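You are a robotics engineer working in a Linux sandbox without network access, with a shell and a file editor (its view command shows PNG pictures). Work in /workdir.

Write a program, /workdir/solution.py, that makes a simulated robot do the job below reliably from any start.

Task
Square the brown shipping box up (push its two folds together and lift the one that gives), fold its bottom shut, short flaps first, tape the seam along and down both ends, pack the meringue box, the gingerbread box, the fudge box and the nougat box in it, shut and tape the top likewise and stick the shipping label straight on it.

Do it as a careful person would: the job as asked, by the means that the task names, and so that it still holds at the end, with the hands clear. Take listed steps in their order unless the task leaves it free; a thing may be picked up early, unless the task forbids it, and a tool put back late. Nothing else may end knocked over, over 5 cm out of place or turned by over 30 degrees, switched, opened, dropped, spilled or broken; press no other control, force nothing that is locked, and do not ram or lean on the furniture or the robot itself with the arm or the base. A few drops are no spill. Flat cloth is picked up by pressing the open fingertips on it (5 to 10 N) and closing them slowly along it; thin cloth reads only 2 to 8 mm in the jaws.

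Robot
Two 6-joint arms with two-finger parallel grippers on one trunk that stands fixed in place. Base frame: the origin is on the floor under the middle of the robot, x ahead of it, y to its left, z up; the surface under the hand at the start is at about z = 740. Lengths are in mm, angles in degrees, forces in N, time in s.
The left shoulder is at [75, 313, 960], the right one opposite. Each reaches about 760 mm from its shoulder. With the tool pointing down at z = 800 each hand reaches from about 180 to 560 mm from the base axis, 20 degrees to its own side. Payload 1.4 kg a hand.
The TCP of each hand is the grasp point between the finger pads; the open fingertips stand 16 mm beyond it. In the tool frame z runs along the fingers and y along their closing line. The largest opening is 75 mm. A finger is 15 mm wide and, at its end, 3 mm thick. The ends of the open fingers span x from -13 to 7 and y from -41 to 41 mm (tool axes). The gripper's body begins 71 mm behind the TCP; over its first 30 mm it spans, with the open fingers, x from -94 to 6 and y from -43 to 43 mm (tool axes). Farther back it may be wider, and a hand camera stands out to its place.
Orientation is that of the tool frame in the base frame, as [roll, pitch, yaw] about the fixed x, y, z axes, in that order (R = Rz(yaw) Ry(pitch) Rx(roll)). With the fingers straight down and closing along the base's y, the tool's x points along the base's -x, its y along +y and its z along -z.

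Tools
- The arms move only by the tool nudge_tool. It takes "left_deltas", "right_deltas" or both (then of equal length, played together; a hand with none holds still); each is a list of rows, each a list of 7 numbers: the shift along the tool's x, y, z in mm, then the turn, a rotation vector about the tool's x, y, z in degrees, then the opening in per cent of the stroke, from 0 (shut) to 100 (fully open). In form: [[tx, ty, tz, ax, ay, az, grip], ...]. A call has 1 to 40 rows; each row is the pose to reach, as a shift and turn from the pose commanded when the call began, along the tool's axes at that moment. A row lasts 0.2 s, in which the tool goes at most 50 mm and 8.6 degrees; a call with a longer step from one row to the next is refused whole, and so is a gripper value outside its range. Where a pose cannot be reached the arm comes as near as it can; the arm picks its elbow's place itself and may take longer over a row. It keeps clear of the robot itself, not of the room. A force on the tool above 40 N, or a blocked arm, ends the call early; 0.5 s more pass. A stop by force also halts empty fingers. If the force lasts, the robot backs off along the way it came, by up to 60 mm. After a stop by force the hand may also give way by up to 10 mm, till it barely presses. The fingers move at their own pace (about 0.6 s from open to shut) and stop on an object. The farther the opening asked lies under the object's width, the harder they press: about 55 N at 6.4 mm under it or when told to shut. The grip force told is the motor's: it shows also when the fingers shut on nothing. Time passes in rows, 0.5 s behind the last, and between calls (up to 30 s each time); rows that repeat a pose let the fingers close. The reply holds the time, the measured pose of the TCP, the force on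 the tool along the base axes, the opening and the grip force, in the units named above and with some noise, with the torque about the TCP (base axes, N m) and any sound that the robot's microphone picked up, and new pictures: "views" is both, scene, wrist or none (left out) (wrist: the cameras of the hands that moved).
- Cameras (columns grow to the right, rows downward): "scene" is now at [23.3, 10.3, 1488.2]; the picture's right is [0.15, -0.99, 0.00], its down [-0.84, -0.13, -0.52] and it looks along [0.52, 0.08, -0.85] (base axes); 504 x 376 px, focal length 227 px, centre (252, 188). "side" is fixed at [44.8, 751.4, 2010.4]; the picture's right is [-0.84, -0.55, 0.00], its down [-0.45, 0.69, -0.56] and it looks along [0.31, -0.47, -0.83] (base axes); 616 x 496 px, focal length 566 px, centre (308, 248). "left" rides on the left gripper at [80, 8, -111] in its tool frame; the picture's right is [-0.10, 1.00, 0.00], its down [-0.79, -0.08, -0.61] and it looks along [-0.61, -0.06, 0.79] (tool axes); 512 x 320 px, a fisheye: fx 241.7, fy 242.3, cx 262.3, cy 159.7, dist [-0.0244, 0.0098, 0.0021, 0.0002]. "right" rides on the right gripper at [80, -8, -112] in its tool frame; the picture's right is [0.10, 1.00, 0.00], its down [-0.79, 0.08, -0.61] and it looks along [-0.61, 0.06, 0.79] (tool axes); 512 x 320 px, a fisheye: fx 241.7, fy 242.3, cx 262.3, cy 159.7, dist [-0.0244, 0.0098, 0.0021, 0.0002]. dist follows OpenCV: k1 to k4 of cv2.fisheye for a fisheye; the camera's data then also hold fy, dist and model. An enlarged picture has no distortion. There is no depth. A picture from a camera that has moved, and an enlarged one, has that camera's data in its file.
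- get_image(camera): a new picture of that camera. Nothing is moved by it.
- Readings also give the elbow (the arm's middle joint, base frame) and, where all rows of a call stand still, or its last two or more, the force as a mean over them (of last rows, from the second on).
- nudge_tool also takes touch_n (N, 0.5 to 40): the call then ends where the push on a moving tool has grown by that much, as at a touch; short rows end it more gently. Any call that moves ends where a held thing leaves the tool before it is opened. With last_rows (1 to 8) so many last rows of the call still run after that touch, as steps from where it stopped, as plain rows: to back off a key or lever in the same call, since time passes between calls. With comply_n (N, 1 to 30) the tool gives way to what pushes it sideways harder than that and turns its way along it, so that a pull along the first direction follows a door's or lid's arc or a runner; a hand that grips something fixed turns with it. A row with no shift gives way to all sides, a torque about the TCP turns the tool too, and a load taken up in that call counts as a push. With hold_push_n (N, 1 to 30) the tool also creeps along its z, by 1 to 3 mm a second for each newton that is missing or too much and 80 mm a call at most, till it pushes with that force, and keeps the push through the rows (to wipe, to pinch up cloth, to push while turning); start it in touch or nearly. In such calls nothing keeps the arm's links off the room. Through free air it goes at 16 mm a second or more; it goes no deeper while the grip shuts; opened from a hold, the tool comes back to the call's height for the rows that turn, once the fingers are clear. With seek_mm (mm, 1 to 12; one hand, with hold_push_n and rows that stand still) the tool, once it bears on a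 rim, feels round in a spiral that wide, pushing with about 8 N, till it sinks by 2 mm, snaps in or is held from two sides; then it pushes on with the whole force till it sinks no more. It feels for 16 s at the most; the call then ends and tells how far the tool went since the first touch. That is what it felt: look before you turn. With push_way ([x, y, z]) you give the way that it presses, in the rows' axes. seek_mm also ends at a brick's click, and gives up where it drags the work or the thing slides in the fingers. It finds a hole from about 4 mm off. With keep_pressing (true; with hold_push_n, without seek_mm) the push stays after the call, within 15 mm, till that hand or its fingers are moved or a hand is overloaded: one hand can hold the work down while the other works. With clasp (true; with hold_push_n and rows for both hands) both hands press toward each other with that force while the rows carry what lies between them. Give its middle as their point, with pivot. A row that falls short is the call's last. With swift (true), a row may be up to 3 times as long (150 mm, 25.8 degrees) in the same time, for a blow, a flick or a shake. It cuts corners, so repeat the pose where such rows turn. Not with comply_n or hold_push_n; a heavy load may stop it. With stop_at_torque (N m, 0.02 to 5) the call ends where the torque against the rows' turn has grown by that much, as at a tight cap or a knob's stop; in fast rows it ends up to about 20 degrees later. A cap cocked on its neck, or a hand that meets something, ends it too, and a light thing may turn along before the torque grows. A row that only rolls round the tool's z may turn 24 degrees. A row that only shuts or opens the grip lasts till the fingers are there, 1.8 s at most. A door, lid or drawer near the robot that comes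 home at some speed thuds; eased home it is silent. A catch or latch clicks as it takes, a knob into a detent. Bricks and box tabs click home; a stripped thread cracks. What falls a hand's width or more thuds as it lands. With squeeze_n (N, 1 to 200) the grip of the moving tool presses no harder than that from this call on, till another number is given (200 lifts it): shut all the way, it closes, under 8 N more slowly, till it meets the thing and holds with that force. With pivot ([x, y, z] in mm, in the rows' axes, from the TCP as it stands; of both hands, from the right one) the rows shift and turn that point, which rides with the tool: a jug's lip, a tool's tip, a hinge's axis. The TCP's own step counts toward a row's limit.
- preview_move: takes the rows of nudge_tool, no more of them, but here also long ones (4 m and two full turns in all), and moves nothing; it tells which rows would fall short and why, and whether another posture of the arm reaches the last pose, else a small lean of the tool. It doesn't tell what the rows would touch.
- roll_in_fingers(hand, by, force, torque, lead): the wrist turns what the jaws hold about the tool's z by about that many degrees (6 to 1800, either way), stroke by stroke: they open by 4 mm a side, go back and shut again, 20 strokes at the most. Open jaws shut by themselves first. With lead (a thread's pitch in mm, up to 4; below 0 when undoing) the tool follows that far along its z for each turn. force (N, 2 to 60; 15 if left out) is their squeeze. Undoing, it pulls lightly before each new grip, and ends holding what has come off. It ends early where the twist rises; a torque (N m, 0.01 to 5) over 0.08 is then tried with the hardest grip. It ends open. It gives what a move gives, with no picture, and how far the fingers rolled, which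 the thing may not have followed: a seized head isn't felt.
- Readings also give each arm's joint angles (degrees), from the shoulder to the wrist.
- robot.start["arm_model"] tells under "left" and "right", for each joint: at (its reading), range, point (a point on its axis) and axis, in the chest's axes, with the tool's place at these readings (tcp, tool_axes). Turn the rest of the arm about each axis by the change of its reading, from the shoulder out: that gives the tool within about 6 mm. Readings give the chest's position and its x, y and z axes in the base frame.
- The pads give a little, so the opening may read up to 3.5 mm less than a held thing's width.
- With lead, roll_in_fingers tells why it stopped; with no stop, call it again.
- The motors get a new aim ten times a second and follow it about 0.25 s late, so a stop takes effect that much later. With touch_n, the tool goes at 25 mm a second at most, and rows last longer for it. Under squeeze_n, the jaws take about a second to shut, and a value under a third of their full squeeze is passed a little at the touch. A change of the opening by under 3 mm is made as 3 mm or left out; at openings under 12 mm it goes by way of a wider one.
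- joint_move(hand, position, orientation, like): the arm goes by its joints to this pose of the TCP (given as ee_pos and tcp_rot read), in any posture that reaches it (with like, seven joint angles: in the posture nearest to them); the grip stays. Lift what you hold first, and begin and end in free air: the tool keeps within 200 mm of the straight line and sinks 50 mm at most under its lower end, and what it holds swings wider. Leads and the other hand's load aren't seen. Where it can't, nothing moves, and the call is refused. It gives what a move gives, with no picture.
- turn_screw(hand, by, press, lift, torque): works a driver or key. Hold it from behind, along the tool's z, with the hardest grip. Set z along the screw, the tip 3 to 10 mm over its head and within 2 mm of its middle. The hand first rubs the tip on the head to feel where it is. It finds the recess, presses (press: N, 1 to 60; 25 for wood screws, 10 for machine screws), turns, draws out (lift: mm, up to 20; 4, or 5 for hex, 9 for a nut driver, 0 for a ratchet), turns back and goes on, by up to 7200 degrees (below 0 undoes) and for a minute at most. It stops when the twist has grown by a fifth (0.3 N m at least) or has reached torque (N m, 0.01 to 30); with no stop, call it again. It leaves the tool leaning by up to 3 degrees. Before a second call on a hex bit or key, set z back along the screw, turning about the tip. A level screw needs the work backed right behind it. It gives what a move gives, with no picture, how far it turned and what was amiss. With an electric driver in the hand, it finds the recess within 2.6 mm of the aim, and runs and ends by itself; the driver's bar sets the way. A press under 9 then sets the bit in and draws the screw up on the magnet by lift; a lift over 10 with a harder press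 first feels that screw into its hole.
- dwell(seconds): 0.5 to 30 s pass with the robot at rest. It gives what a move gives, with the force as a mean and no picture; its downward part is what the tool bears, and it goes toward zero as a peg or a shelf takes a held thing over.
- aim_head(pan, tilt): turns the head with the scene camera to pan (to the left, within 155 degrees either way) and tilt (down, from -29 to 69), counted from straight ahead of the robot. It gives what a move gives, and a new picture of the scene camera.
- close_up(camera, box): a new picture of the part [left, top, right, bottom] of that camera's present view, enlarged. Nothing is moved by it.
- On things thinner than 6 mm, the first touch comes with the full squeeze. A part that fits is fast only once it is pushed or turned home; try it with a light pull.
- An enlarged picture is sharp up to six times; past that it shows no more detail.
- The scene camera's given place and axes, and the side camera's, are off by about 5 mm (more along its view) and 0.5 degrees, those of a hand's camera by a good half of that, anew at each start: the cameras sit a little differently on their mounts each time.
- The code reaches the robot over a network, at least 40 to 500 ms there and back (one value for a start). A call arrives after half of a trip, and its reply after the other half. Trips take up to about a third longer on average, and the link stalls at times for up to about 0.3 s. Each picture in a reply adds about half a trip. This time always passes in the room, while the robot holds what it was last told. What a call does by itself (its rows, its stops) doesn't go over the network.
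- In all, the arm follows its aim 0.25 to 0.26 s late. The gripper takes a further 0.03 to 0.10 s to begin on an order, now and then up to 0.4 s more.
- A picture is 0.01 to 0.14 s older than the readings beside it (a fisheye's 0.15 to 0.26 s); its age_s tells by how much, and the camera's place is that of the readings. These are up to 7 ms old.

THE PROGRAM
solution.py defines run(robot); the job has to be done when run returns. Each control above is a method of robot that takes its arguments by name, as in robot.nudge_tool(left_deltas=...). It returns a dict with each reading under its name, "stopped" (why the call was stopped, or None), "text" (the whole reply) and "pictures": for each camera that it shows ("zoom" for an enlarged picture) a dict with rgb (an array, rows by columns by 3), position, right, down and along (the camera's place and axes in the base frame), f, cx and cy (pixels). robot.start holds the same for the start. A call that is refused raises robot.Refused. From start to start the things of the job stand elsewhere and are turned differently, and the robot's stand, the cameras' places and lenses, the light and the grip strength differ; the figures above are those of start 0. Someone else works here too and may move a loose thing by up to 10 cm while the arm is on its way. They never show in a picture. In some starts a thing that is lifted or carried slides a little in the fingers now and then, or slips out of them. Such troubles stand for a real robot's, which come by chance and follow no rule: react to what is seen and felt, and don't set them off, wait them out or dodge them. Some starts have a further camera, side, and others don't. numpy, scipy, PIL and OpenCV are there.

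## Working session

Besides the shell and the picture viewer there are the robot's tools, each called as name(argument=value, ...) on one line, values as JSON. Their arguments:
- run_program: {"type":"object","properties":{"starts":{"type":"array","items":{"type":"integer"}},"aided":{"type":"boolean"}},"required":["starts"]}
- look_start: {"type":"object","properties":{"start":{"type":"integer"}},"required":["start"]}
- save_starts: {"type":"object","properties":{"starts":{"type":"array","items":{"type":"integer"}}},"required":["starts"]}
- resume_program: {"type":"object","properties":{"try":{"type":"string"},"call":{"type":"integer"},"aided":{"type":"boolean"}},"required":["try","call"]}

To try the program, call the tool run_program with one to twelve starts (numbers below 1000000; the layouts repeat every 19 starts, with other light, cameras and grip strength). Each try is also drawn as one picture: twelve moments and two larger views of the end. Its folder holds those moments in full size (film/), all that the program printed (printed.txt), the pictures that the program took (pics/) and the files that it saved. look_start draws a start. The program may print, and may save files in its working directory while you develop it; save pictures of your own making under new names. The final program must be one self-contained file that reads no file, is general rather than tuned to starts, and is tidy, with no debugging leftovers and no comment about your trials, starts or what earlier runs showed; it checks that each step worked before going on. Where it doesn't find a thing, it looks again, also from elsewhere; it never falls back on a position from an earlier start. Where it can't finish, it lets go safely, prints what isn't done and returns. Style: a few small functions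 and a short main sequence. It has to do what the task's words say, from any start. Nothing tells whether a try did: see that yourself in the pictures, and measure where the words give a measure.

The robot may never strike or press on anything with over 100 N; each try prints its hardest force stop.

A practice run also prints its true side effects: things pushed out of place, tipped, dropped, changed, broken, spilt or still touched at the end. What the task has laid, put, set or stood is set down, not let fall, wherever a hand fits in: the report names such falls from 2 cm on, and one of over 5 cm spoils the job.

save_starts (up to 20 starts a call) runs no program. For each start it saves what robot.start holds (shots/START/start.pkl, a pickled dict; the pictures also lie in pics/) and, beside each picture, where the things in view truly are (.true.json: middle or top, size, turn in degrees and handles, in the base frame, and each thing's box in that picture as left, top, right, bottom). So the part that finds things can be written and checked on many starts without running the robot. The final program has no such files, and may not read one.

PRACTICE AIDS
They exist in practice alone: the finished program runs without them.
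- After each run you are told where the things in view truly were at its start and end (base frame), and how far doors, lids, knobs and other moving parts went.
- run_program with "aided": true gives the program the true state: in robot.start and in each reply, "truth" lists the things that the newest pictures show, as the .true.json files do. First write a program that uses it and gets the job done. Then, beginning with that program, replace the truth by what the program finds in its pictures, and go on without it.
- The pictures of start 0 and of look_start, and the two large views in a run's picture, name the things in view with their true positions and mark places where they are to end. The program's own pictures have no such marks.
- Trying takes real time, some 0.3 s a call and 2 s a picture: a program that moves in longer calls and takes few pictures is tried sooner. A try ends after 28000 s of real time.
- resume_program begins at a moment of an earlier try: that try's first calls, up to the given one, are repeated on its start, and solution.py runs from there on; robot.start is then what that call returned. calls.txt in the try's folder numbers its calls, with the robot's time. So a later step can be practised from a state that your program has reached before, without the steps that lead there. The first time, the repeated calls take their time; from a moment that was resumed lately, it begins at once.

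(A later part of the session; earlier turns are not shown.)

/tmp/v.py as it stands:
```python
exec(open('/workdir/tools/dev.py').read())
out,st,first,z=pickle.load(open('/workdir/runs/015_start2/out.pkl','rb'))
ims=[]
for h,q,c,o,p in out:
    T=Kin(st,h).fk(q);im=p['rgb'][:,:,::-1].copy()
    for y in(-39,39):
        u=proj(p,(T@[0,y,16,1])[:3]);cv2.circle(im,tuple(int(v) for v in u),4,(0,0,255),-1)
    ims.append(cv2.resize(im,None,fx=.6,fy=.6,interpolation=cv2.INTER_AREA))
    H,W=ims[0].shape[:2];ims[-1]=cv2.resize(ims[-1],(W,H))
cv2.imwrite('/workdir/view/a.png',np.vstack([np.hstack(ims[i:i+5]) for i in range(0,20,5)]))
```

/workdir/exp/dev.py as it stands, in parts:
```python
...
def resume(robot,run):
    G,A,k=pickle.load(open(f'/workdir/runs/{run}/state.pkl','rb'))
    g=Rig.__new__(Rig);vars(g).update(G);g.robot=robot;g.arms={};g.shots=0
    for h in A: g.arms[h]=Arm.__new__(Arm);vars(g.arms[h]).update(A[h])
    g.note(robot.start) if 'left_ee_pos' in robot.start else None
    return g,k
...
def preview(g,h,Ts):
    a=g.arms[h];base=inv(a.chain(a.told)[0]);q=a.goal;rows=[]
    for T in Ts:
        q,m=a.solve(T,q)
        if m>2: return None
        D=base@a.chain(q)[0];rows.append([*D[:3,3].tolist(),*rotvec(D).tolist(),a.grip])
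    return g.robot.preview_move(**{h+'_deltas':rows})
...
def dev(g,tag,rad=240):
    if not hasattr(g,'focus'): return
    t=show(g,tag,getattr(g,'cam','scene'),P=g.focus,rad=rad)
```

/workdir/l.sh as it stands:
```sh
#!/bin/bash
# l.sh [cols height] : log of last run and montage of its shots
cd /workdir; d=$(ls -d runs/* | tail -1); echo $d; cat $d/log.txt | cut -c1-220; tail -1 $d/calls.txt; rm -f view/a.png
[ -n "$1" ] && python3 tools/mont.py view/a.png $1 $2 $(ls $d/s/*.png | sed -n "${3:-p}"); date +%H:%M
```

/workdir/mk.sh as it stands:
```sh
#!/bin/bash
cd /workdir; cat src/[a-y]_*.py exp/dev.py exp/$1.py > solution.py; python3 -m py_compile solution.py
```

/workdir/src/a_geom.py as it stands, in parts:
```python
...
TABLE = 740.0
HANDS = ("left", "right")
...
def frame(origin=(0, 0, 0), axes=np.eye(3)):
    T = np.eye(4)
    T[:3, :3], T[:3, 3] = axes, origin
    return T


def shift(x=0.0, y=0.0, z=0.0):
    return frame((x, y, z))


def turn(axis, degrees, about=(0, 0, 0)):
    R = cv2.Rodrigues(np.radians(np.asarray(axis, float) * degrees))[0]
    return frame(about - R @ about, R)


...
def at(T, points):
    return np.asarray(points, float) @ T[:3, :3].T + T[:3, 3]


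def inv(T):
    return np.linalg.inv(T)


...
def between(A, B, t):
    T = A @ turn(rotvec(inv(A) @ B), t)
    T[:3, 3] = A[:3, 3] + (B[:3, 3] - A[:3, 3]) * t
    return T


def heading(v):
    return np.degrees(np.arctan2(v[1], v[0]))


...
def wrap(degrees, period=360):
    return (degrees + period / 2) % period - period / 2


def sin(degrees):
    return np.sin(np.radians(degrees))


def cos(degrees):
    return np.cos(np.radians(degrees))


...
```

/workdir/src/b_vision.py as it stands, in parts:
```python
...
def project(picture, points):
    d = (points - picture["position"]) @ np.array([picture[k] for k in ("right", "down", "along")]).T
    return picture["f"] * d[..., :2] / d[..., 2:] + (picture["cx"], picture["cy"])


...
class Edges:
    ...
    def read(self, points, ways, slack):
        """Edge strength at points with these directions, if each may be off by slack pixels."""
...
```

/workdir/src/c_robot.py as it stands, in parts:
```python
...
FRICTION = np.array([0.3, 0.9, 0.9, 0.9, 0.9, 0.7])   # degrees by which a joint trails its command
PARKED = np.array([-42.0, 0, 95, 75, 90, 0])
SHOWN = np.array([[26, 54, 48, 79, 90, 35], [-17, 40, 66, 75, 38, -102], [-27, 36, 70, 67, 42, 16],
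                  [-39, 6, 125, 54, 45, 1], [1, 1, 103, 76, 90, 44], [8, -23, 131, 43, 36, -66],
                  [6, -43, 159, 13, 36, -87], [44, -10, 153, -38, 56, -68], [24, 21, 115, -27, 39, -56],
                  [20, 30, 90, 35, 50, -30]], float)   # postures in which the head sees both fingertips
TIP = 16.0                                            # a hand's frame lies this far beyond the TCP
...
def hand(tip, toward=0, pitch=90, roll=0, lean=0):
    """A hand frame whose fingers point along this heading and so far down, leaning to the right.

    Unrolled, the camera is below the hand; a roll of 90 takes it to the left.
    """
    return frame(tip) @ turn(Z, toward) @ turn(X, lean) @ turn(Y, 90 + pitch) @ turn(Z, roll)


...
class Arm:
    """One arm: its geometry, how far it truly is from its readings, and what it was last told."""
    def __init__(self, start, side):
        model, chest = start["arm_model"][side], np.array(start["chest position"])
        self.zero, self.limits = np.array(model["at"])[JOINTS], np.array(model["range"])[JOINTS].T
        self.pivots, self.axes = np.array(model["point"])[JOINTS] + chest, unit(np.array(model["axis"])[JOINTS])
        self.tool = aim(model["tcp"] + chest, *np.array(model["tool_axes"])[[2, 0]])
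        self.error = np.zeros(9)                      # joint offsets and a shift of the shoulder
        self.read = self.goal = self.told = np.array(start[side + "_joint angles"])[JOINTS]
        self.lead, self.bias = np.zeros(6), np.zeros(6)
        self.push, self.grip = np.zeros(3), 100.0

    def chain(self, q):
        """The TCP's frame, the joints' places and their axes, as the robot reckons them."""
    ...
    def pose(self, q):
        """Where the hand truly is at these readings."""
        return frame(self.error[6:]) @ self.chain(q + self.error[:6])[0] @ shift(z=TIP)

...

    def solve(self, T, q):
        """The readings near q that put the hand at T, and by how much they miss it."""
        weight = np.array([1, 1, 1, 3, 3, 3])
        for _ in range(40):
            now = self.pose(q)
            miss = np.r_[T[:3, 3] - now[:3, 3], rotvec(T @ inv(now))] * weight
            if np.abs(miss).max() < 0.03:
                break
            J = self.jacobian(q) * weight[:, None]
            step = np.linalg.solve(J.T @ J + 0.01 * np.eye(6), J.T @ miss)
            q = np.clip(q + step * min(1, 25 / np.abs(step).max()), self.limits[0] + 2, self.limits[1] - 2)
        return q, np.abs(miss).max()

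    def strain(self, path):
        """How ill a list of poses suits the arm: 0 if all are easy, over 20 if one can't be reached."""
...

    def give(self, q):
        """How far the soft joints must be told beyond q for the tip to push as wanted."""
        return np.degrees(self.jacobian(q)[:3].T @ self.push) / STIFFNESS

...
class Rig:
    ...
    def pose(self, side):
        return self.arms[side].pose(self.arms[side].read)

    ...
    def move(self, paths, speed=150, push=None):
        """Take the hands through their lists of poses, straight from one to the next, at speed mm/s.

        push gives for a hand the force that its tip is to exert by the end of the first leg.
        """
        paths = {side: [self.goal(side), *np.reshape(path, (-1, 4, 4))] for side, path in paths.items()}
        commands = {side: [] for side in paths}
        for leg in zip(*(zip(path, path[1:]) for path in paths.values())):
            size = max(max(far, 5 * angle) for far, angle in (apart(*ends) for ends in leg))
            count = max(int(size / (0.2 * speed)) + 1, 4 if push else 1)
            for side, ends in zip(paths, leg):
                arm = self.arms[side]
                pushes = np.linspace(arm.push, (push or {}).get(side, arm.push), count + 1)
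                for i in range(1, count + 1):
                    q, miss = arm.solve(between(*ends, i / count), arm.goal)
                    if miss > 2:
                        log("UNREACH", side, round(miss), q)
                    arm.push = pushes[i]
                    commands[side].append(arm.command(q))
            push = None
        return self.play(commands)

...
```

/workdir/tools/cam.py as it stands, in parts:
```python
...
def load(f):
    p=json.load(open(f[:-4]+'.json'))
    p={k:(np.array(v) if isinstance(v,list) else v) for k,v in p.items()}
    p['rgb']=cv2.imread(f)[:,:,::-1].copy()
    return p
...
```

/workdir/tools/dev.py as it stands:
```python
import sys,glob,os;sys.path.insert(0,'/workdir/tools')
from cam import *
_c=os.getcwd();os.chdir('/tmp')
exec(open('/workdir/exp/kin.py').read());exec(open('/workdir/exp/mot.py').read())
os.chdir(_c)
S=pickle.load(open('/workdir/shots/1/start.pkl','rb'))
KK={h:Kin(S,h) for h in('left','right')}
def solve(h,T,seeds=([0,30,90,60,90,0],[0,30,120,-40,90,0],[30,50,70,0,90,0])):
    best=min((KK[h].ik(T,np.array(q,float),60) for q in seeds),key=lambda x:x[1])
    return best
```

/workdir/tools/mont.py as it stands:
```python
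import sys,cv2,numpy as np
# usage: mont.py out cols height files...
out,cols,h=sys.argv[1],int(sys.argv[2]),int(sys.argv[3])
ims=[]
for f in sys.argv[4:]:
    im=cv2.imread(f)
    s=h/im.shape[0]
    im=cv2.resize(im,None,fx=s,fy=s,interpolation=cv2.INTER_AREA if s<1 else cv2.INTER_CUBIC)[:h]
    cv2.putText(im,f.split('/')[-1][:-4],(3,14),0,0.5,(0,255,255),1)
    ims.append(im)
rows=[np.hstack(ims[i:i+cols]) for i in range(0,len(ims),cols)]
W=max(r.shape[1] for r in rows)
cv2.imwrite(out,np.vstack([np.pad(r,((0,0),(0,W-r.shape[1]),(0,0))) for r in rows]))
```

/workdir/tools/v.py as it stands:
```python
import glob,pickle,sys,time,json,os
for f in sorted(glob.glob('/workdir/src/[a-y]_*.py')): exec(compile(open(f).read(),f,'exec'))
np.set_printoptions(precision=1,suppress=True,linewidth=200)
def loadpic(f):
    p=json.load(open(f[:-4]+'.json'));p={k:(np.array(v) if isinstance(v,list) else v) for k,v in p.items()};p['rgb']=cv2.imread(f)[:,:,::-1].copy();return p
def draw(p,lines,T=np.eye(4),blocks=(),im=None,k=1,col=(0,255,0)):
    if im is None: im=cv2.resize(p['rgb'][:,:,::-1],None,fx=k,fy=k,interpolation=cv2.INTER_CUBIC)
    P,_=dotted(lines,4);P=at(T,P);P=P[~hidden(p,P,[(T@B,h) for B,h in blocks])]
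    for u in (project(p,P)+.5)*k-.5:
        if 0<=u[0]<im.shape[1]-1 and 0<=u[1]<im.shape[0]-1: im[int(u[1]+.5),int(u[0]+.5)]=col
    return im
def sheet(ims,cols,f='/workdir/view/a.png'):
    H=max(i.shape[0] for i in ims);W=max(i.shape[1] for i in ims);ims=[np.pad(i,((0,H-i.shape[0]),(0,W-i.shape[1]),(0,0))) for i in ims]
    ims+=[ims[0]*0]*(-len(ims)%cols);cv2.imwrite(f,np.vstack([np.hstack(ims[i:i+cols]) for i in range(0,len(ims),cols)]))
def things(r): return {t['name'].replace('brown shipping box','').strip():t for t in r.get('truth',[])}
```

resume_program(try="042_start1", call=151, aided=true)

```text
start 1: the program ran to its end; ended at 310 s after 10 calls; force stops 0; side effects: none; picture: runs/043_start1/film.png
truly, at the start (base frame, mm): meringue box middle [409.0, 337.0, 761.0], turned -169.0 degrees; brown shipping box inside top [433.0, 180.0, 823.0], turned -90.0 degrees; gingerbread box middle [401.0, 509.0, 757.0], turned -46.0 degrees; fudge box middle [491.0, -370.0, 755.0], turned 93.0 degrees; nougat box middle [379.0, -408.0, 754.0], turned 130.0 degrees; shipping label middle [583.0, 400.0, 815.0], turned -90.0 degrees; short toadstool stem middle [448.0, -570.0, 777.0], turned -90.0 degrees; tall toadstool stem middle [498.0, -620.0, 788.0], turned -90.0 degrees; chocolate fir middle [548.0, -570.0, 795.0], turned -90.0 degrees; red tape gun middle [486.0, -204.0, 769.0], turned -2.0 degrees; short toadstool stem middle [448.0, -670.0, 777.0], turned -90.0 degrees; chocolate fir middle [548.0, -620.0, 795.0], turned -90.0 degrees; cake pillar middle [598.0, -570.0, 801.0], turned -90.0 degrees; drying block middle [523.0, -645.0, 754.0], turned -90.0 degrees; chocolate fir middle [548.0, -670.0, 795.0], turned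 -90.0 degrees; cake pillar middle [598.0, -620.0, 801.0], turned -90.0 degrees
truly, at the end (base frame, mm): brown shipping box middle [474.0, 20.0, 742.0], turned -89.0 degrees; meringue box middle [409.0, 338.0, 761.0], turned -168.0 degrees; brown shipping box inside top [429.0, 19.0, 823.0], turned -89.0 degrees; gingerbread box middle [401.0, 509.0, 757.0], turned -46.0 degrees; fudge box middle [491.0, -370.0, 755.0], turned 93.0 degrees; nougat box middle [379.0, -408.0, 754.0], turned 130.0 degrees; shipping label middle [583.0, 400.0, 815.0], turned -90.0 degrees; red tape gun middle [486.0, -204.0, 769.0], turned -2.0 degrees; brown shipping box right top flap middle [562.0, -86.0, 823.0], turned to 0.5 degrees (shut 90.0, open 0.0); brown shipping box right wall middle [475.0, -88.0, 824.0], turned to 93.3 degrees (shut 90.0, open 0.0); brown shipping box right bottom flap middle [388.0, -89.0, 823.0], turned to 0.1 degrees (shut 90.0, open 0.0); brown shipping box back top flap middle [565.0, 30.0, 905.0], turned to 0.0 degrees (shut 90.0, open 0.0); brown shipping box back wall middle [474.0, 29.0, 905.0], turned to 86.7 degrees (shut 90.0, open 0.0); brown shipping box back bottom flap middle [382.0, 28.0, 905.0], turned to 0.5 degrees (shut 90.0, open 0.0); brown shipping box front top flap middle [565.0, 21.0, 742.0], turned to 0.5 degrees (shut 90.0, open 0.0); brown shipping box front bottom flap middle [382.0, 18.0, 742.0], turned to 0.6 degrees (shut 90.0, open 0.0)
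truly, parts that move: brown shipping box left bottom flap turns from 90 (shut) to 0 (open) degrees: 0 at the start, -11.2 to 0.4 on the way, 0.2 at the end; brown shipping box front bottom flap turns from 90 (shut) to 0 (open) degrees: 0 at the start, 0 to 0.6 on the way, 0.6 at the end; brown shipping box left wall turns from 90 (shut) to 0 (open) degrees: 2 at the start, 2 to 135 on the way, 93.3 at the end; brown shipping box back bottom flap turns from 90 (shut) to 0 (open) degrees: 0 at the start, -10.9 to 0.5 on the way, 0.5 at the end; brown shipping box back wall turns from 90 (shut) to 0 (open) degrees: 178 at the start, 45 to 178 on the way, 86.7 at the end; brown shipping box right bottom flap turns from 90 (shut) to 0 (open) degrees: -0 at the start, -0 to 0.2 on the way, 0.1 at the end; brown shipping box right wall turns from 90 (shut) to 0 (open) degrees: 2 at the start, 2 to 135 on the way, 93.3 at the end; brown shipping box front top flap turns from 90 (shut) to 0 (open) degrees: 0 at the start, 0 to 0.6 on the way, 0.5 at the end
```

```bash
cd /workdir; ./l.sh 3 480
```

```text
runs/043_start1
gun |  | in [429.0, 19.0, 823.0] -89.0 | tips [252.5 470.4 999.5] [ 251.8 -501.8 1002.7]
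gunS |  | in [429.0, 19.0, 823.0] -89.0 | tips [252.5 470.4 999.5] [ 251.8 -501.8 1002.7]
sheet |  | in [429.0, 19.0, 823.0] -89.0 | tips [252.5 470.4 999.5] [ 251.8 -501.8 1002.7]
tube |  | in [429.0, 19.0, 823.0] -89.0 | tips [252.5 470.4 999.5] [ 251.8 -501.8 1002.7]
wr | rw=93 | in [429.0, 19.0, 823.0] -89.0 | tips [252.2 470.1 999.1] [ 558.7 -331.2  860.3]
wr | bw=87 rw=93 | in [429.0, 19.0, 823.0] -89.0 | tips [251.8 470.4 999.5] [ 517.8 -230.8  880.8]
161 309.9 s get_image
09:07
```

View /workdir/view/a.png

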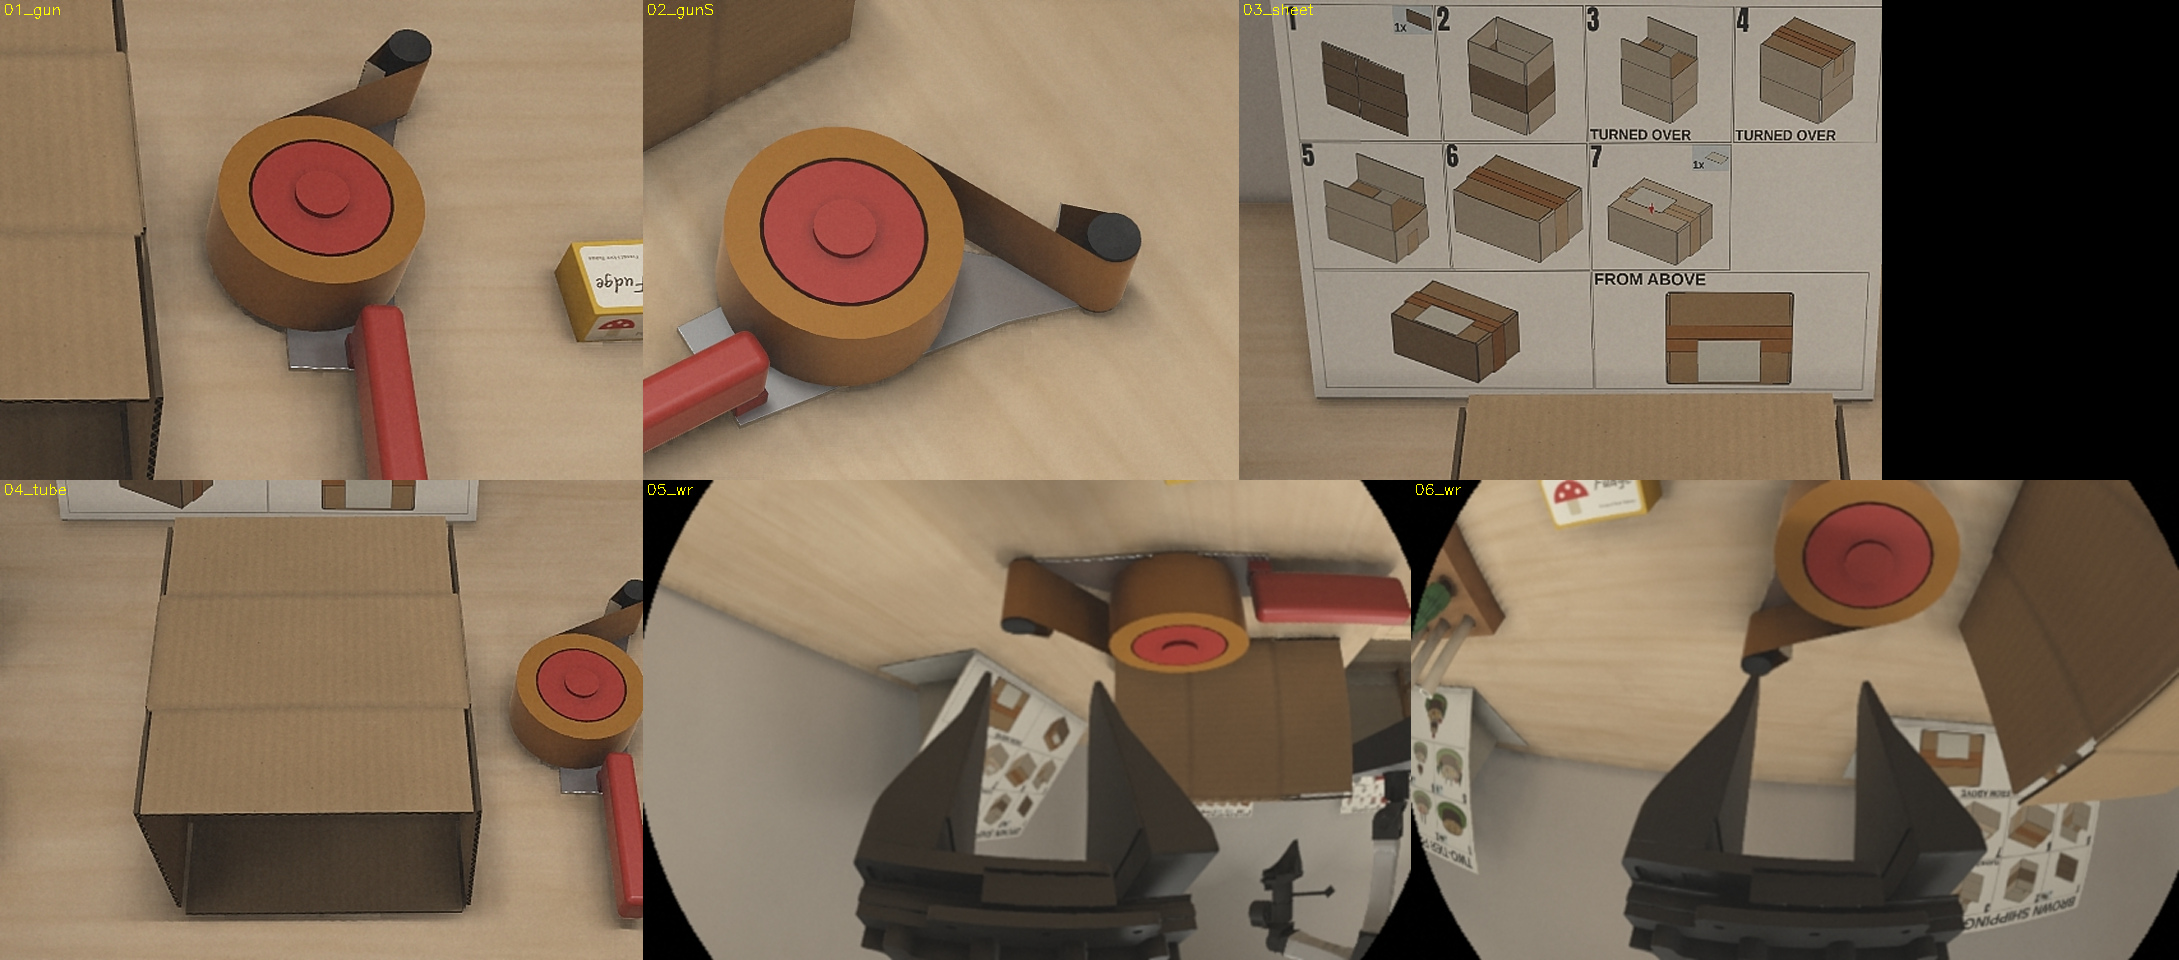

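```bash
cd /workdir; cat > tools/lay.py <<'E'
exec(open('/workdir/tools/v.py').read())
def log(*a): pass
FL={0:(466,5,-29),1:(478,100,0),2:(366,55,7),3:(444,-25,11),4:(378,-50,0),5:(374,-71,28),6:(359,-114,-29),7:(514,104,-13),8:(426,-157,13),9:(438,53,-34),10:(271,66,8),11:(428,50,0),12:(447,-40,16),13:(347,32,-1),14:(466,-9,17),15:(428,50,0),16:(486,-31,-4),17:(469,-58,16),18:(378,50,0)}
def truth(n):
    T={}
    for f in glob.glob(f'/workdir/shots/{n}/pics/*.true.json'):
        d=json.load(open(f))
        for t in (d if isinstance(d,list) else d['things']): T[t['name']]=t
    return T
START=pickle.load(open('/workdir/shots/1/start.pkl','rb'))
ARM={h:Arm(START,h) for h in HANDS}
def bench(n): return shift(*FL[n][:2],TABLE)@turn(Z,FL[n][2])
E
cat > /tmp/a.py <<'E'
exec(open('/workdir/tools/lay.py').read())
for n in range(19):
    T=truth(n);B=inv(bench(n));s=f'{n} {FL[n]} '
    g=T.get('red tape gun')
    if g: s+=f"gun {g['handles'][0][:2]} yaw {g['yaw']:.0f} rel {at(B,g['handles'][0])[:2].round()} {g['yaw']-FL[n][2]:.0f} |"
    for k in ('meringue box','gingerbread box','fudge box','nougat box','shipping label'):
        t=T.get(k)
        s+=f" {k[0]}({t['centre'][0]:.0f},{t['centre'][1]:.0f})r"+"(%.0f,%.0f,%.0f)"%(*at(B,t['centre'])[:2],wrap(t['yaw']-FL[n][2],180)) if t else f' {k[0]}-'
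    print(s)
E
python3 /tmp/a.py
```

```text
0 (466, 5, -29) gun [471.0, -218.0] yaw -7 rel [ 112. -193.] 22 | m(397,285)r(-196,211,-87) g(386,494)r(-307,389,85) f(631,-405)r(343,-279,67) n(439,-404)r(175,-371,58) s(512,390)r(-146,359,-80)
1 (478, 100, 0) gun [392.0, -218.0] yaw -2 rel [ -86. -318.] -2 | m(409,337)r(-69,237,11) g(401,509)r(-77,409,-46) f(491,-370)r(13,-470,-87) n(379,-408)r(-99,-508,-50) s(583,400)r(105,300,-90)
2 (366, 55, 7) gun [320.0, -229.0] yaw -13 rel [ -80. -276.] -20 | m(299,331)r(-33,282,14) g(307,452)r(-10,401,-1) f(294,-393)r(-126,-436,-13) n(421,-422)r(-4,-480,47) s(443,361)r(114,294,64)
3 (444, -25, 11) gun [324.0, -348.0] yaw 5 rel [-179. -294.] -6 | m(302,275)r(-82,322,-1) g(361,407)r(1,440,-36) f(290,-525)r(-247,-461,-41) n(456,-473)r(-74,-442,-59) s(482,305)r(100,317,72)
4 (378, -50, 0) gun [292.0, -367.0] yaw -2 rel [ -86. -317.] -2 | m(373,403)r(-5,453,19) g(250,234)r(-128,284,72) f(271,-542)r(-107,-492,-31) n(382,-527)r(4,-477,-5) s(483,250)r(105,300,-90)
5 (374, -71, 28) gun [353.0, -343.0] yaw 2 rel [-146. -230.] -26 | m(342,211)r(104,264,-9) g(320,326)r(139,376,-66) f(308,-590)r(-302,-427,70) n(519,-469)r(-59,-419,-84) s(543,224)r(288,181,40)
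6 (359, -114, -29)  m(255,170)r(-229,198,-30) g(362,192)r(-146,269,-35) f(275,-572)r(149,-441,5) n(467,-554)r(308,-332,-31) s(535,182)r(10,344,-76)
7 (514, 104, -13)  m(358,310)r(-198,166,-85) g(444,474)r(-151,345,81) f(325,-419)r(-67,-552,-46) n(454,-434)r(63,-538,-1) s(564,388)r(-15,288,-85)
8 (426, -157, 13)  m(457,320)r(138,458,5) g(483,194)r(134,329,52) f(550,-624)r(16,-483,-64) n(661,-557)r(139,-443,-24) s(643,171)r(285,271,72)
9 (438, 53, -34)  m(348,360)r(-246,204,7) g(450,482)r(-230,362,-67) f(316,-409)r(157,-451,3) n(451,-369)r(247,-343,9) s(647,377)r(-8,385,-28)
10 (271, 66, 8) gun [337.0, -280.0] yaw -4 rel [  17. -352.] -12 | m(219,356)r(-11,294,79) g(304,461)r(88,387,-1) f(320,-429)r(-20,-497,50) n(214,-408)r(-122,-461,-66) s(483,347)r(249,249,73)
11 (428, 50, 0) gun [342.0, -267.0] yaw -2 rel [ -86. -317.] -2 | m(326,314)r(-102,264,45) g(351,509)r(-77,459,68) f(294,-394)r(-134,-444,-29) n(489,-438)r(61,-488,29) s(533,350)r(105,300,-90)
12 (447, -40, 16)  m(363,236)r(-5,288,-89) g(393,458)r(85,494,-36) f(415,-469)r(-149,-404,-24) n(531,-500)r(-46,-465,-34) s(485,272)r(123,289,-77)
13 (347, 32, -1) gun [292.0, -318.0] yaw -2 rel [ -49. -351.] -1 | m(358,338)r(6,306,77) g(322,454)r(-32,421,35) f(290,-468)r(-48,-501,-81) n(532,-180)r(189,-209,40) s(483,300)r(131,270,-89)
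14 (466, -9, 17) gun [383.0, -285.0] yaw 3 rel [-160. -240.] -14 | m(365,276)r(-13,302,74) g(338,400)r(-3,429,12) f(324,-403)r(-251,-335,17) n(556,-466)r(-48,-463,74) s(528,296)r(148,274,55)
15 (428, 50, 0) gun [342.0, -268.0] yaw -2 rel [ -86. -318.] -2 | m(403,489)r(-25,439,-13) g(440,320)r(12,270,-63) f(385,-425)r(-43,-475,8) n(541,-395)r(113,-445,-48) s(533,350)r(105,300,-90)
16 (486, -31, -4) gun [292.0, -368.0] yaw -2 rel [-170. -350.] 2 | m(357,404)r(-159,425,-6) g(291,232)r(-213,249,5) f(309,-509)r(-143,-489,-76) n(460,-495)r(6,-465,-80) s(483,250)r(-23,280,-86)
17 (469, -58, 16)  m(383,218)r(-7,289,-81) g(445,365)r(94,413,-11) f(447,-463)r(-133,-383,-28) n(394,-558)r(-210,-460,-87) s(609,227)r(213,235,61)
18 (378, 50, 0) gun [292.0, -268.0] yaw -2 rel [ -86. -318.] -2 | m(360,316)r(-18,266,-17) g(334,450)r(-44,400,88) f(404,-428)r(26,-478,12) n(296,-411)r(-82,-461,-64) s(483,350)r(105,300,-90)
```

```bash
cd /workdir; cat > /tmp/a.py <<'E'
exec(open('/workdir/tools/lay.py').read())
ims=[]
for n in range(19):
    S=pickle.load(open(f'shots/{n}/start.pkl','rb'))
    p=S['pictures'].get('side') or S['pictures']['scene'];p={k:np.array(v) if isinstance(v,list) else v for k,v in p.items()}
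    xs=np.arange(950,50,-3.);ys=np.arange(600,-700,-3.)
    P=np.dstack([*np.meshgrid(xs,ys,indexing='ij'),np.full((len(xs),len(ys)),742.)])
    uv=project(p,P).astype(np.float32);im=cv2.remap(p['rgb'][:,:,::-1],uv[...,0],uv[...,1],1).copy()
    for x in range(200,900,200): cv2.line(im,(0,(950-x)//3),(8,(950-x)//3),(0,255,255))
    for x in (200,400,600,800): cv2.circle(im,(200,(950-x)//3),2,(0,0,255),-1)
    cv2.putText(im,str(n),(12,20),0,.7,(0,255,255),2);ims.append(im)
sheet(ims,4)
E
python3 /tmp/a.py
```

```text
(no output)
```

View /workdir/view/a.png

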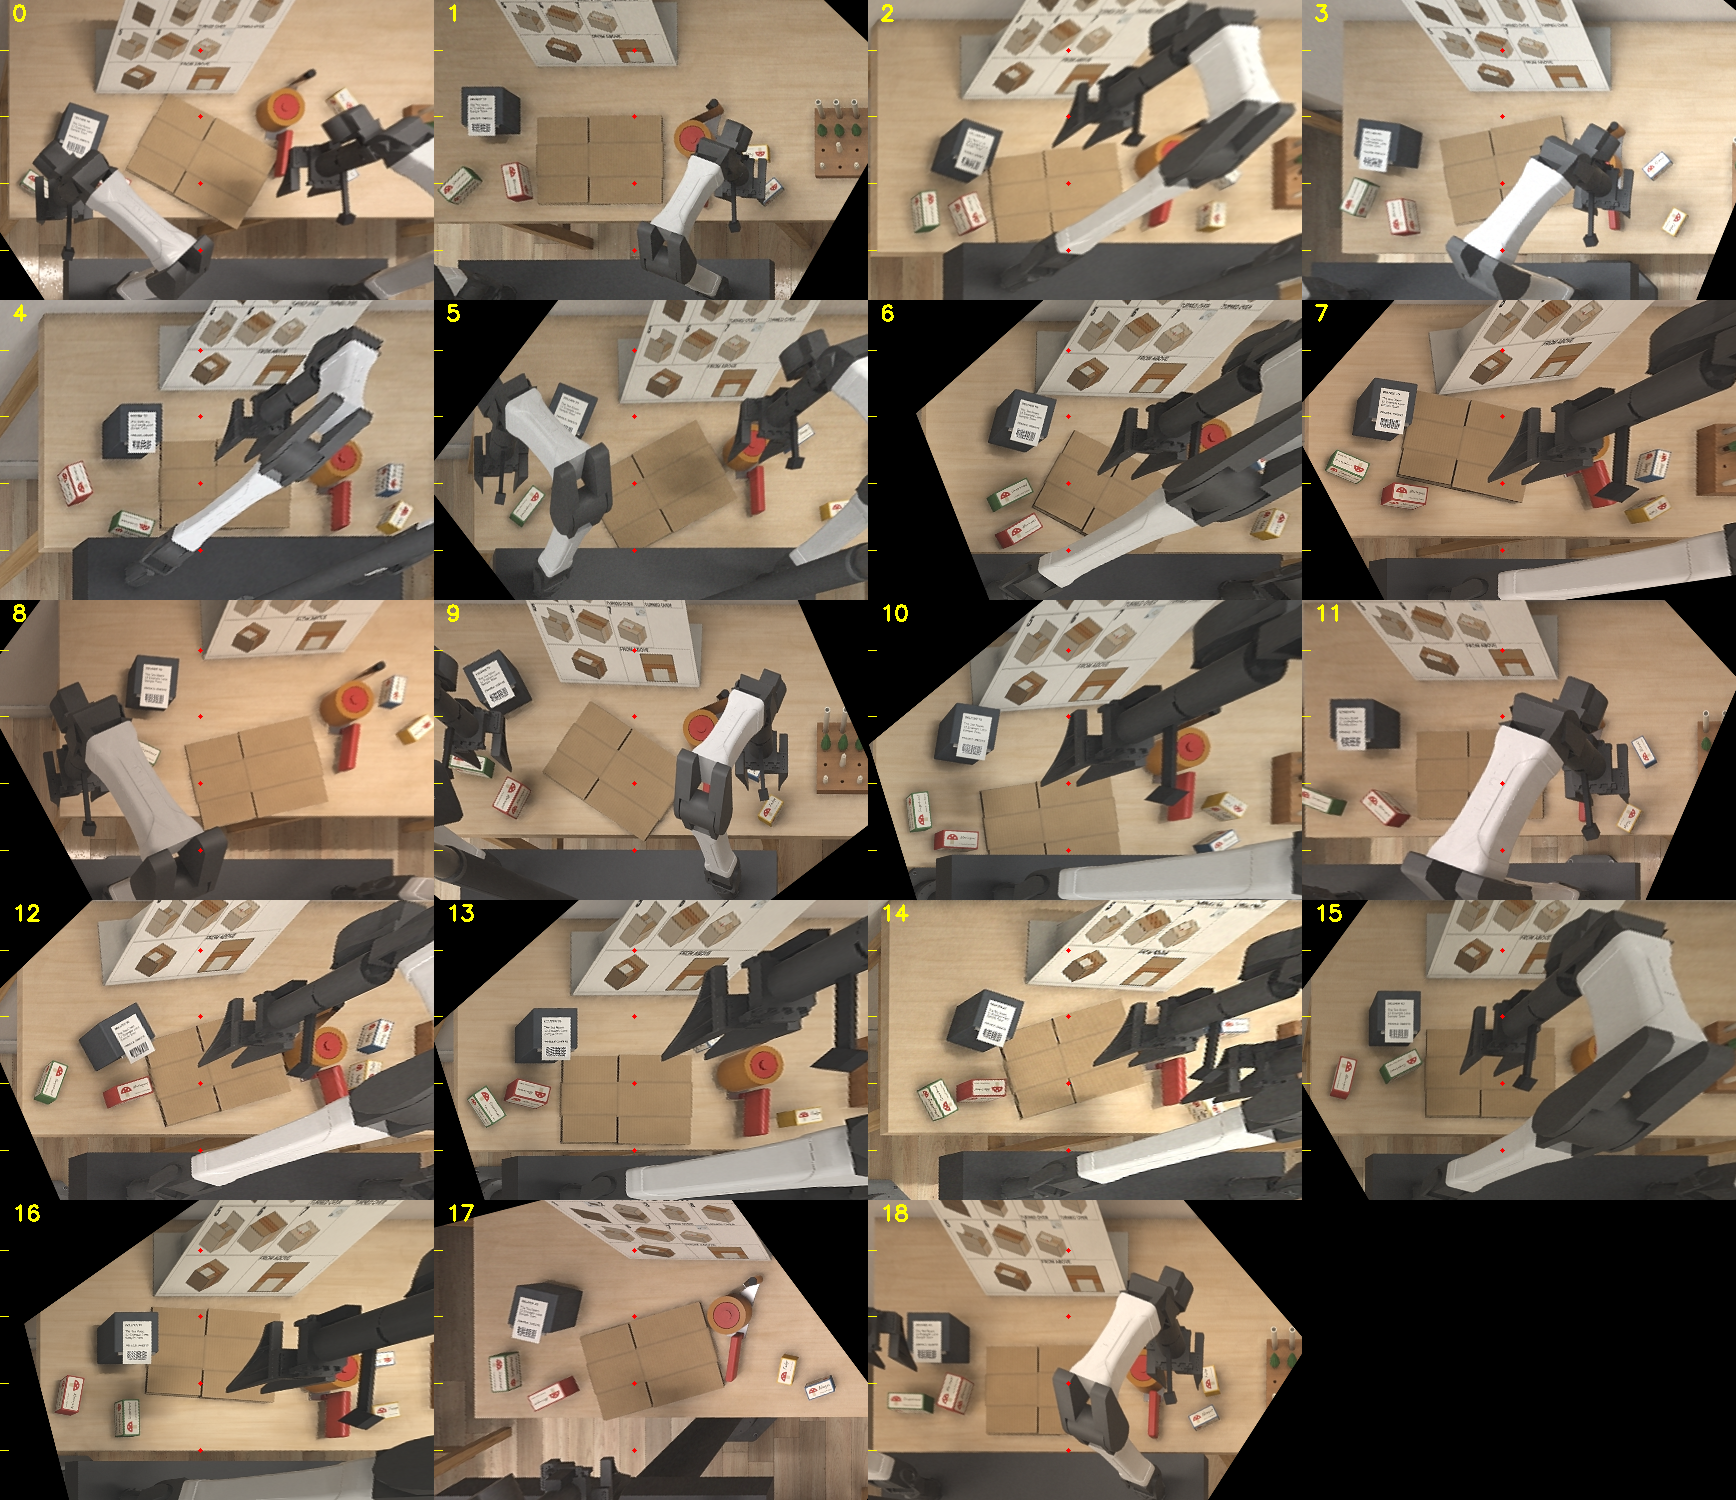

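```bash
cd /workdir
cat > /tmp/a.py <<'E'
exec(open('/workdir/tools/lay.py').read())
def gun(S,s,z,e): return S@frame((s,0,z),np.array([[-cos(e),0,-sin(e)],[-sin(e),0,cos(e)],[0,1,0]]).T)@shift(-229,34,0)
K=[(-132,-55,100),(-126,12,100),(-60,12,70),(122,12,35),(126,-55,30),(126,-60,55)]
a=ARM['right']
for g in (0,20,40):
  grasp=hand((30,0,-10),0,90-g)
  print('g',g,'pick',[round(a.strain(shift(x,y,769)@grasp)) for x,y in((292,-368),(292,-268),(337,-280),(392,-218),(480,-218),(480,-300),(505,-440))])
  for cx in (420,470):
   for sg in (120,135,150,165,180):
    r=[]
    for cy in (-130,-60,0,60,110):
        r.append('%3d/%3d'%tuple(min(999,a.strain([gun(shift(cx,cy,top)@turn(Z,sg),*k)@grasp for k in K])) for top in (926,850)))
    print('  ',cx,sg,'  '.join(r))
E
time python3 /tmp/a.py
```

```text
g 0 pick [0, 0, 0, 0, 0, 0, 41]
   420 120 999/999  999/999  999/999  999/999  999/999
   420 135 999/999  999/999  999/999  999/999  999/999
   420 150 999/999  999/999  999/999  999/999  999/999
   420 165 999/999  999/999  999/999  999/999  999/999
   420 180 588/257  999/999  999/999  999/999  999/999
   470 120 999/999  999/999  999/999  999/999  999/999
   470 135 999/999  999/999  999/999  999/999  999/999
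   470 150 999/999  999/999  999/999  999/999  999/999
   470 165 999/999  999/999  999/999  999/999  999/999
   470 180 999/999  999/999  999/999  999/999  999/999
g 20 pick [0, 0, 0, 0, 0, 0, 0]
   420 120 999/999  999/999  999/999  999/999  999/999
   420 135 999/999  999/999  999/999  999/999  999/999
   420 150 736/808  970/970  999/999  999/999  999/999
   420 165 705/999  999/772  999/886  999/999  999/999
   420 180 999/999  999/999  999/801  784/717  991/938
   470 120 999/999  999/999  999/999  999/999  999/999
   470 135 909/909  999/999  999/999  999/999  999/999
   470 150 999/678  999/976  999/999  999/999  999/999
   470 165 999/999  999/999  999/999  999/999  999/999
   470 180 999/999  999/999  999/999  999/840  999/950
g 40 pick [7, 9, 0, 0, 0, 0, 0]
   420 120 999/999  999/999  999/999  999/999  999/999
   420 135 999/999  999/999  999/999  999/999  999/999
   420 150 999/999  999/999  999/999  999/999  999/999
   420 165 999/999  999/743  748/748  793/999  819/999
   420 180 999/999  999/999  642/596  908/818  999/852
   470 120 999/999  999/999  999/999  999/999  999/999
   470 135 999/999  999/999  999/999  999/999  999/999
   470 150 999/815  999/880  928/928  999/977  999/999
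   470 165 999/999  999/518  832/673  973/752  999/799
   470 180 999/999  999/999  999/984  999/999  999/999
real	0m28.694s
user	0m28.222s
sys	0m0.120s
```

```bash
cd /workdir; cat > /tmp/a.py <<'E'
exec(open('/workdir/tools/lay.py').read())
np.set_printoptions(precision=3)
for h in HANDS:
  a=ARM[h];print(a.limits)
  for q in ([0,0,90,0,90,0],[0,0,90,90,90,0]):
    T,p,ax=a.chain(np.array(q,float));print(h,q);print(np.c_[p,ax]);print(T[:3])
E
python3 /tmp/a.py
```

```text
[[-148.  -88.    2.  -88.    2. -118.]
 [ 173.  118.  175.   88.  178.  118.]]
left [0, 0, 90, 0, 90, 0]
[[  59.9    299.9    919.1      0.       0.      -1.   ]
 [  79.906  299.829  960.      -0.       1.       0.   ]
 [  79.823  299.857 1224.019   -0.       1.       0.   ]
 [ 324.888  299.83  1283.958   -0.       1.      -0.   ]
 [ 398.846  299.887 1323.499    0.       0.       1.   ]
 [ 434.105  299.924 1283.998   -1.      -0.       0.   ]]
[[  -0.      -0.       1.     565.095]
 [   0.       1.       0.     299.917]
 [  -1.       0.      -0.    1239.935]]
left [0, 0, 90, 90, 90, 0]
[[  59.9    299.9    919.1      0.       0.      -1.   ]
 [  79.906  299.829  960.      -0.       1.       0.   ]
 [  79.823  299.857 1224.019   -0.       1.       0.   ]
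 [ 324.888  299.83  1283.958   -0.       1.      -0.   ]
 [ 364.428  299.884 1210.       1.       0.      -0.   ]
 [ 324.928  299.916 1174.741    0.       0.       1.   ]]
[[  -1.       0.      -0.     280.864]
 [   0.       1.      -0.     299.898]
 [   0.      -0.      -1.    1043.752]]
[[-148.  -88.    2.  -88.    2. -118.]
 [ 173.  118.  175.   88.  178.  118.]]
right [0, 0, 90, 0, 90, 0]
[[  59.9   -300.1    919.1      0.       0.       1.   ]
 [  79.917 -300.119  960.      -0.       1.       0.   ]
 [  79.904 -300.079 1224.044   -0.       1.       0.   ]
 [ 324.941 -300.017 1283.972   -0.       1.      -0.   ]
 [ 398.923 -300.112 1323.491    0.      -0.      -1.   ]
 [ 434.165 -300.11  1284.002    1.       0.       0.   ]]
[[   0.      -0.       1.     565.188]
 [   0.       1.       0.    -300.071]
 [  -1.       0.       0.    1240.041]]
right [0, 0, 90, 90, 90, 0]
[[  59.9   -300.1    919.1      0.       0.       1.   ]
 [  79.917 -300.119  960.      -0.       1.       0.   ]
 [  79.904 -300.079 1224.044   -0.       1.       0.   ]
 [ 324.941 -300.017 1283.972   -0.       1.      -0.   ]
 [ 364.459 -300.113 1209.99    -1.      -0.      -0.   ]
 [ 324.97  -300.113 1174.749    0.       0.      -1.   ]]
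[[  -1.       0.       0.     281.009]
 [   0.       1.       0.    -300.08 ]
 [  -0.       0.      -1.    1043.725]]
```

```bash
cd /workdir; python3 - <<'E'
s=open('src/c_robot.py').read()
i=s.index('    def solve(self');j=s.index('    def give(self')
s=s[:i]+'''    def solve(self, T):
        """The readings that put the hand at T, and by how much T lies beyond the arm's length."""
        home, (base, shoulder, elbow, pitch, yaw, roll), axes = self.home
        motion, hand_way = frame(-self.error[6:]) @ T @ inv(home @ shift(z=TIP)), axes[0, 2]
        wrist = at(motion, (yaw[0], roll[1], roll[2])) - base
        down, left, spin = Rotation.from_matrix((turn(Z, -heading(wrist)) @ motion)[:3, :3]).as_euler("YZX", True)
        upper, fore, span = (complex(v[0], v[2]) for v in (
            elbow - shoulder, pitch - elbow, (np.hypot(*wrist[:2]), 0, wrist[2]) + base - shoulder
            - (yaw - pitch)[0] * np.array([cos(down), 0, -sin(down)])))
        bend = np.arccos(np.clip((abs(span) ** 2 - abs(upper) ** 2 - abs(fore) ** 2) / abs(2 * upper * fore), -1, 1))
        first = np.angle((abs(upper) + abs(fore) * np.exp(-1j * bend)) * upper / span, True)
        second = np.degrees(bend) + np.angle(fore / upper, True)
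        q = HOME + (hand_way * heading(wrist), first, second, down - first - second, -hand_way * left, hand_way * spin)
        return q - self.error[:6], max(abs(span) - abs(upper) - abs(fore) + 4, 0)

    def strain(self, path):
        """How ill a list of poses suits the arm: 0 if all are easy, over 14 if one can't be reached."""
        worst = 0
        for T in np.reshape(path, (-1, 4, 4)):
            q, beyond = self.solve(T)
            room = np.minimum(q - self.limits[0], self.limits[1] - q).min()
            wrist, camera = at(T, [(0, 0, -186), (85, 0, -130)])[:, 0]
            worst = max(worst, beyond + max(14 - room, 0) + max(205 - wrist, 135 - camera, 0))
        return worst

'''+s[j:]
s=s.replace('''        self.error = np.zeros(9) ''','''        self.home = self.chain(HOME)
        self.error = np.zeros(9) ''')
s=s.replace('''PARKED = ''','''HOME = np.array([0.0, 0, 90, 0, 90, 0])               # upper arm upright, hand straight ahead
PARKED = ''',1)
s=s.replace('''                    q, miss = arm.solve(between(*ends, i / count), arm.goal)
                    if miss > 2:
                        log("UNREACH", side, round(miss), q)
''','''                    q, miss = arm.solve(between(*ends, i / count))
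                    if miss > 2 or (q < arm.limits[0]).any() or (q > arm.limits[1]).any():
                        log("UNREACH", side, round(miss), q)
                    q = np.clip(q, arm.limits[0] + 1, arm.limits[1] - 1)
''')
open('src/c_robot.py','w').write(s)
s=open('exp/dev.py').read()
s=s.replace("vars(g.arms[h]).update(A[h])","vars(g.arms[h]).update(A[h]);g.arms[h].home=g.arms[h].chain(HOME)").replace("q,m=a.solve(T,q)","q,m=a.solve(T)")
open('exp/dev.py','w').write(s)
E
cat > /tmp/a.py <<'E'
exec(open('/workdir/tools/lay.py').read())
for h in HANDS:
  a=ARM[h];a.error=np.array([1,2,-1,3,-2,1,10,5,-4.]);print(max(np.abs(a.solve(a.pose(q))[0]-q).max() for q in SHOWN));a.error*=0
def gun(S,s,z,e): return S@frame((s,0,z),np.array([[-cos(e),0,-sin(e)],[-sin(e),0,cos(e)],[0,1,0]]).T)@shift(-229,34,0)
K=[(-132,-55,100),(-126,12,100),(-60,12,70),(122,12,35),(126,-55,30),(126,-60,55)]
a=ARM['right']
for g,roll in ((0,0),(30,0),(0,180),(30,180),(-30,180),(55,0)):
  grasp=hand((30,0,-10),0,90-g,roll)
  for sg in (135,180):
    print(g,roll,sg)
    for k in K[::2]+K[-1:]:
      q,b=a.solve(gun(shift(450,0,926)@turn(Z,sg),*k)@grasp);print('    ',q.round(),round(b))
E
python3 /tmp/a.py
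```

```text
0.025727429622655507
0.0243746809819001
0 0 135
     [   6.   29.  118.  -57.   51. -170.] 0
     [ 27.   4. 130. -44.  72. 160.] 0
     [ 75.  30. 131. -71. 120. 120.] 0
     [ 66.  19. 136. -65. 111. 145.] 0
0 0 180
     [  12.   72.   37.  -19.   12. -170.] 0
     [ 17.  27.  99. -37.  17. 160.] 0
     [ 41.   8. 171. -89.  41. 120.] 0
     [ 32.   2. 159. -71.  32. 145.] 0
30 0 135
     [  4.  21.  94.  15.  51. 164.] 0
     [ 33.  -3. 107.  14.  89. 157.] 0
     [ 85.  26. 109. -12. 152. 146.] 0
     [ 74.  10. 114.  -0. 132. 165.] 0
30 0 180
     [ 12.  69.  14.  86.  30. 115.] 109
     [ 18.  21.  74.  42.  40. 117.] 0
     [ 64. -40. 172. -27.  91. 117.] 0
     [ 41. -30. 148.  -0.  63. 128.] 0
0 180 135
     [  4.  20. 107. -38.  49.  10.] 0
     [ 32.  -4. 118. -24.  77. -20.] 0
     [ 84.  29. 118. -56. 129. -60.] 0
     [ 74.  12. 124. -46. 119. -35.] 0
0 180 180
     [12. 74. 14.  2. 12. 10.] 25
     [ 18.  17.  95. -22.  18. -20.] 0
     [ 61. -33. 176. -53.  61. -60.] 0
     [ 40. -28. 157. -39.  40. -35.] 0
30 180 135
     [  7.  31.  62.  35.  53. -14.] 0
     [ 38.   8.  79.  31.  94. -21.] 0
     [ 87.  38.  79.   8. 155. -31.] 0
     [ 77.  21.  86.  19. 134. -13.] 0
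30 180 180
     [ 16.  63.  14.  86.  31. -59.] 153
     [ 25.  23.  56.  53.  45. -55.] 0
     [ 91. -35. 160. -19. 117. -56.] 0
     [ 59. -31. 135.  11.  79. -44.] 0
-30 180 135
     [  6.  39. 115. -99.  62.  29.] 0
     [ 27.  14. 131. -87.  64.  -8.] 0
     [ 73.  35. 131. -90.  92. -64.] 0
     [ 65.  28. 135. -98.  92. -40.] 0
-30 180 180
     [ 13.  92.  14. -76.  34.  68.] 27
     [  17.   48.   84. -122.   29.   55.] 0
     [  40.   38.  163. -158.   20.  -17.] 0
     [  32.   31.  150. -153.   28.   20.] 0
55 0 135
     [  6.  41.  42.  73.  62. 151.] 0
     [ 38.  13.  68.  60. 102. 162.] 0
     [  87.   58.   39.   91.  156. -154.] 0
     [  77.   28.   70.   62.  134. -168.] 0
55 0 180
     [ 15.  64.  14. 101.  54. 109.] 169
     [ 25.  29.  45.  73.  66. 115.] 0
     [ 90. -35. 155.   5. 135. 135.] 0
     [ 58. -29. 130.  30.  95. 134.] 0
```

```bash
cd /workdir; cat > /tmp/a.py <<'E'
exec(open('/workdir/tools/lay.py').read())
def gun(S,s,z,e): return S@frame((s,0,z),np.array([[-cos(e),0,-sin(e)],[-sin(e),0,cos(e)],[0,1,0]]).T)@shift(-229,34,0)
K=[(-128,-50,92),(-126,12,92),(122,12,30),(126,-50,30),(126,-55,55)]
R=[]
for h in HANDS:
 a=ARM[h]
 for g in (0,15,30,45,60):
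  grasp=hand((40,0,-10),0,90-g,0)
  for sg in range(0,360,15):
    for cx in (360,410,460):
     for cy in (-150,-75,0,75,150):
      P=[gun(shift(cx,cy,top)@turn(Z,sg),*k)@grasp for top in (926,850) for k in K]
      s=a.strain(P[0])
      if s<25: s=a.strain(P)
      R.append((round(s,1),h,g,sg,cx,cy))
for r in sorted(R)[:25]: print(r)
E
time python3 /tmp/a.py
```

```text
(np.float64(25.0), 'right', 60, 60, 360, -150)
(np.float64(25.1), 'right', 45, 60, 410, -150)
(np.float64(25.2), 'left', 45, 345, 410, 150)
(np.float64(25.2), 'right', 45, 165, 360, 0)
(np.float64(25.4), 'left', 30, 330, 460, 0)
(np.float64(25.4), 'right', 60, 60, 460, 150)
(np.float64(25.5), 'left', 60, 345, 360, 150)
(np.float64(25.5), 'right', 30, 165, 460, -75)
(np.float64(25.5), 'right', 60, 150, 360, -75)
(np.float64(25.6), 'left', 60, 315, 410, -150)
(np.float64(25.6), 'left', 60, 315, 410, -75)
(np.float64(25.7), 'left', 60, 315, 360, 0)
(np.float64(25.8), 'left', 30, 90, 360, 150)
(np.float64(25.8), 'right', 60, 135, 360, -150)
(np.float64(25.9), 'left', 60, 90, 410, 150)
(np.float64(26.0), 'left', 60, 330, 460, 75)
(np.float64(26.1), 'left', 60, 15, 460, 150)
(np.float64(26.1), 'right', 30, 75, 410, 0)
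(np.float64(26.5), 'left', 15, 105, 410, 75)
(np.float64(26.6), 'left', 60, 75, 360, 75)
(np.float64(26.7), 'left', 30, 315, 360, -75)
(np.float64(26.8), 'left', 30, 15, 460, 150)
(np.float64(26.9), 'left', 45, 345, 360, -75)
(np.float64(27.0), 'left', 30, 105, 460, 150)
(np.float64(27.0), 'left', 45, 330, 360, 75)
real	0m3.289s
user	0m2.944s
sys	0m0.206s
```

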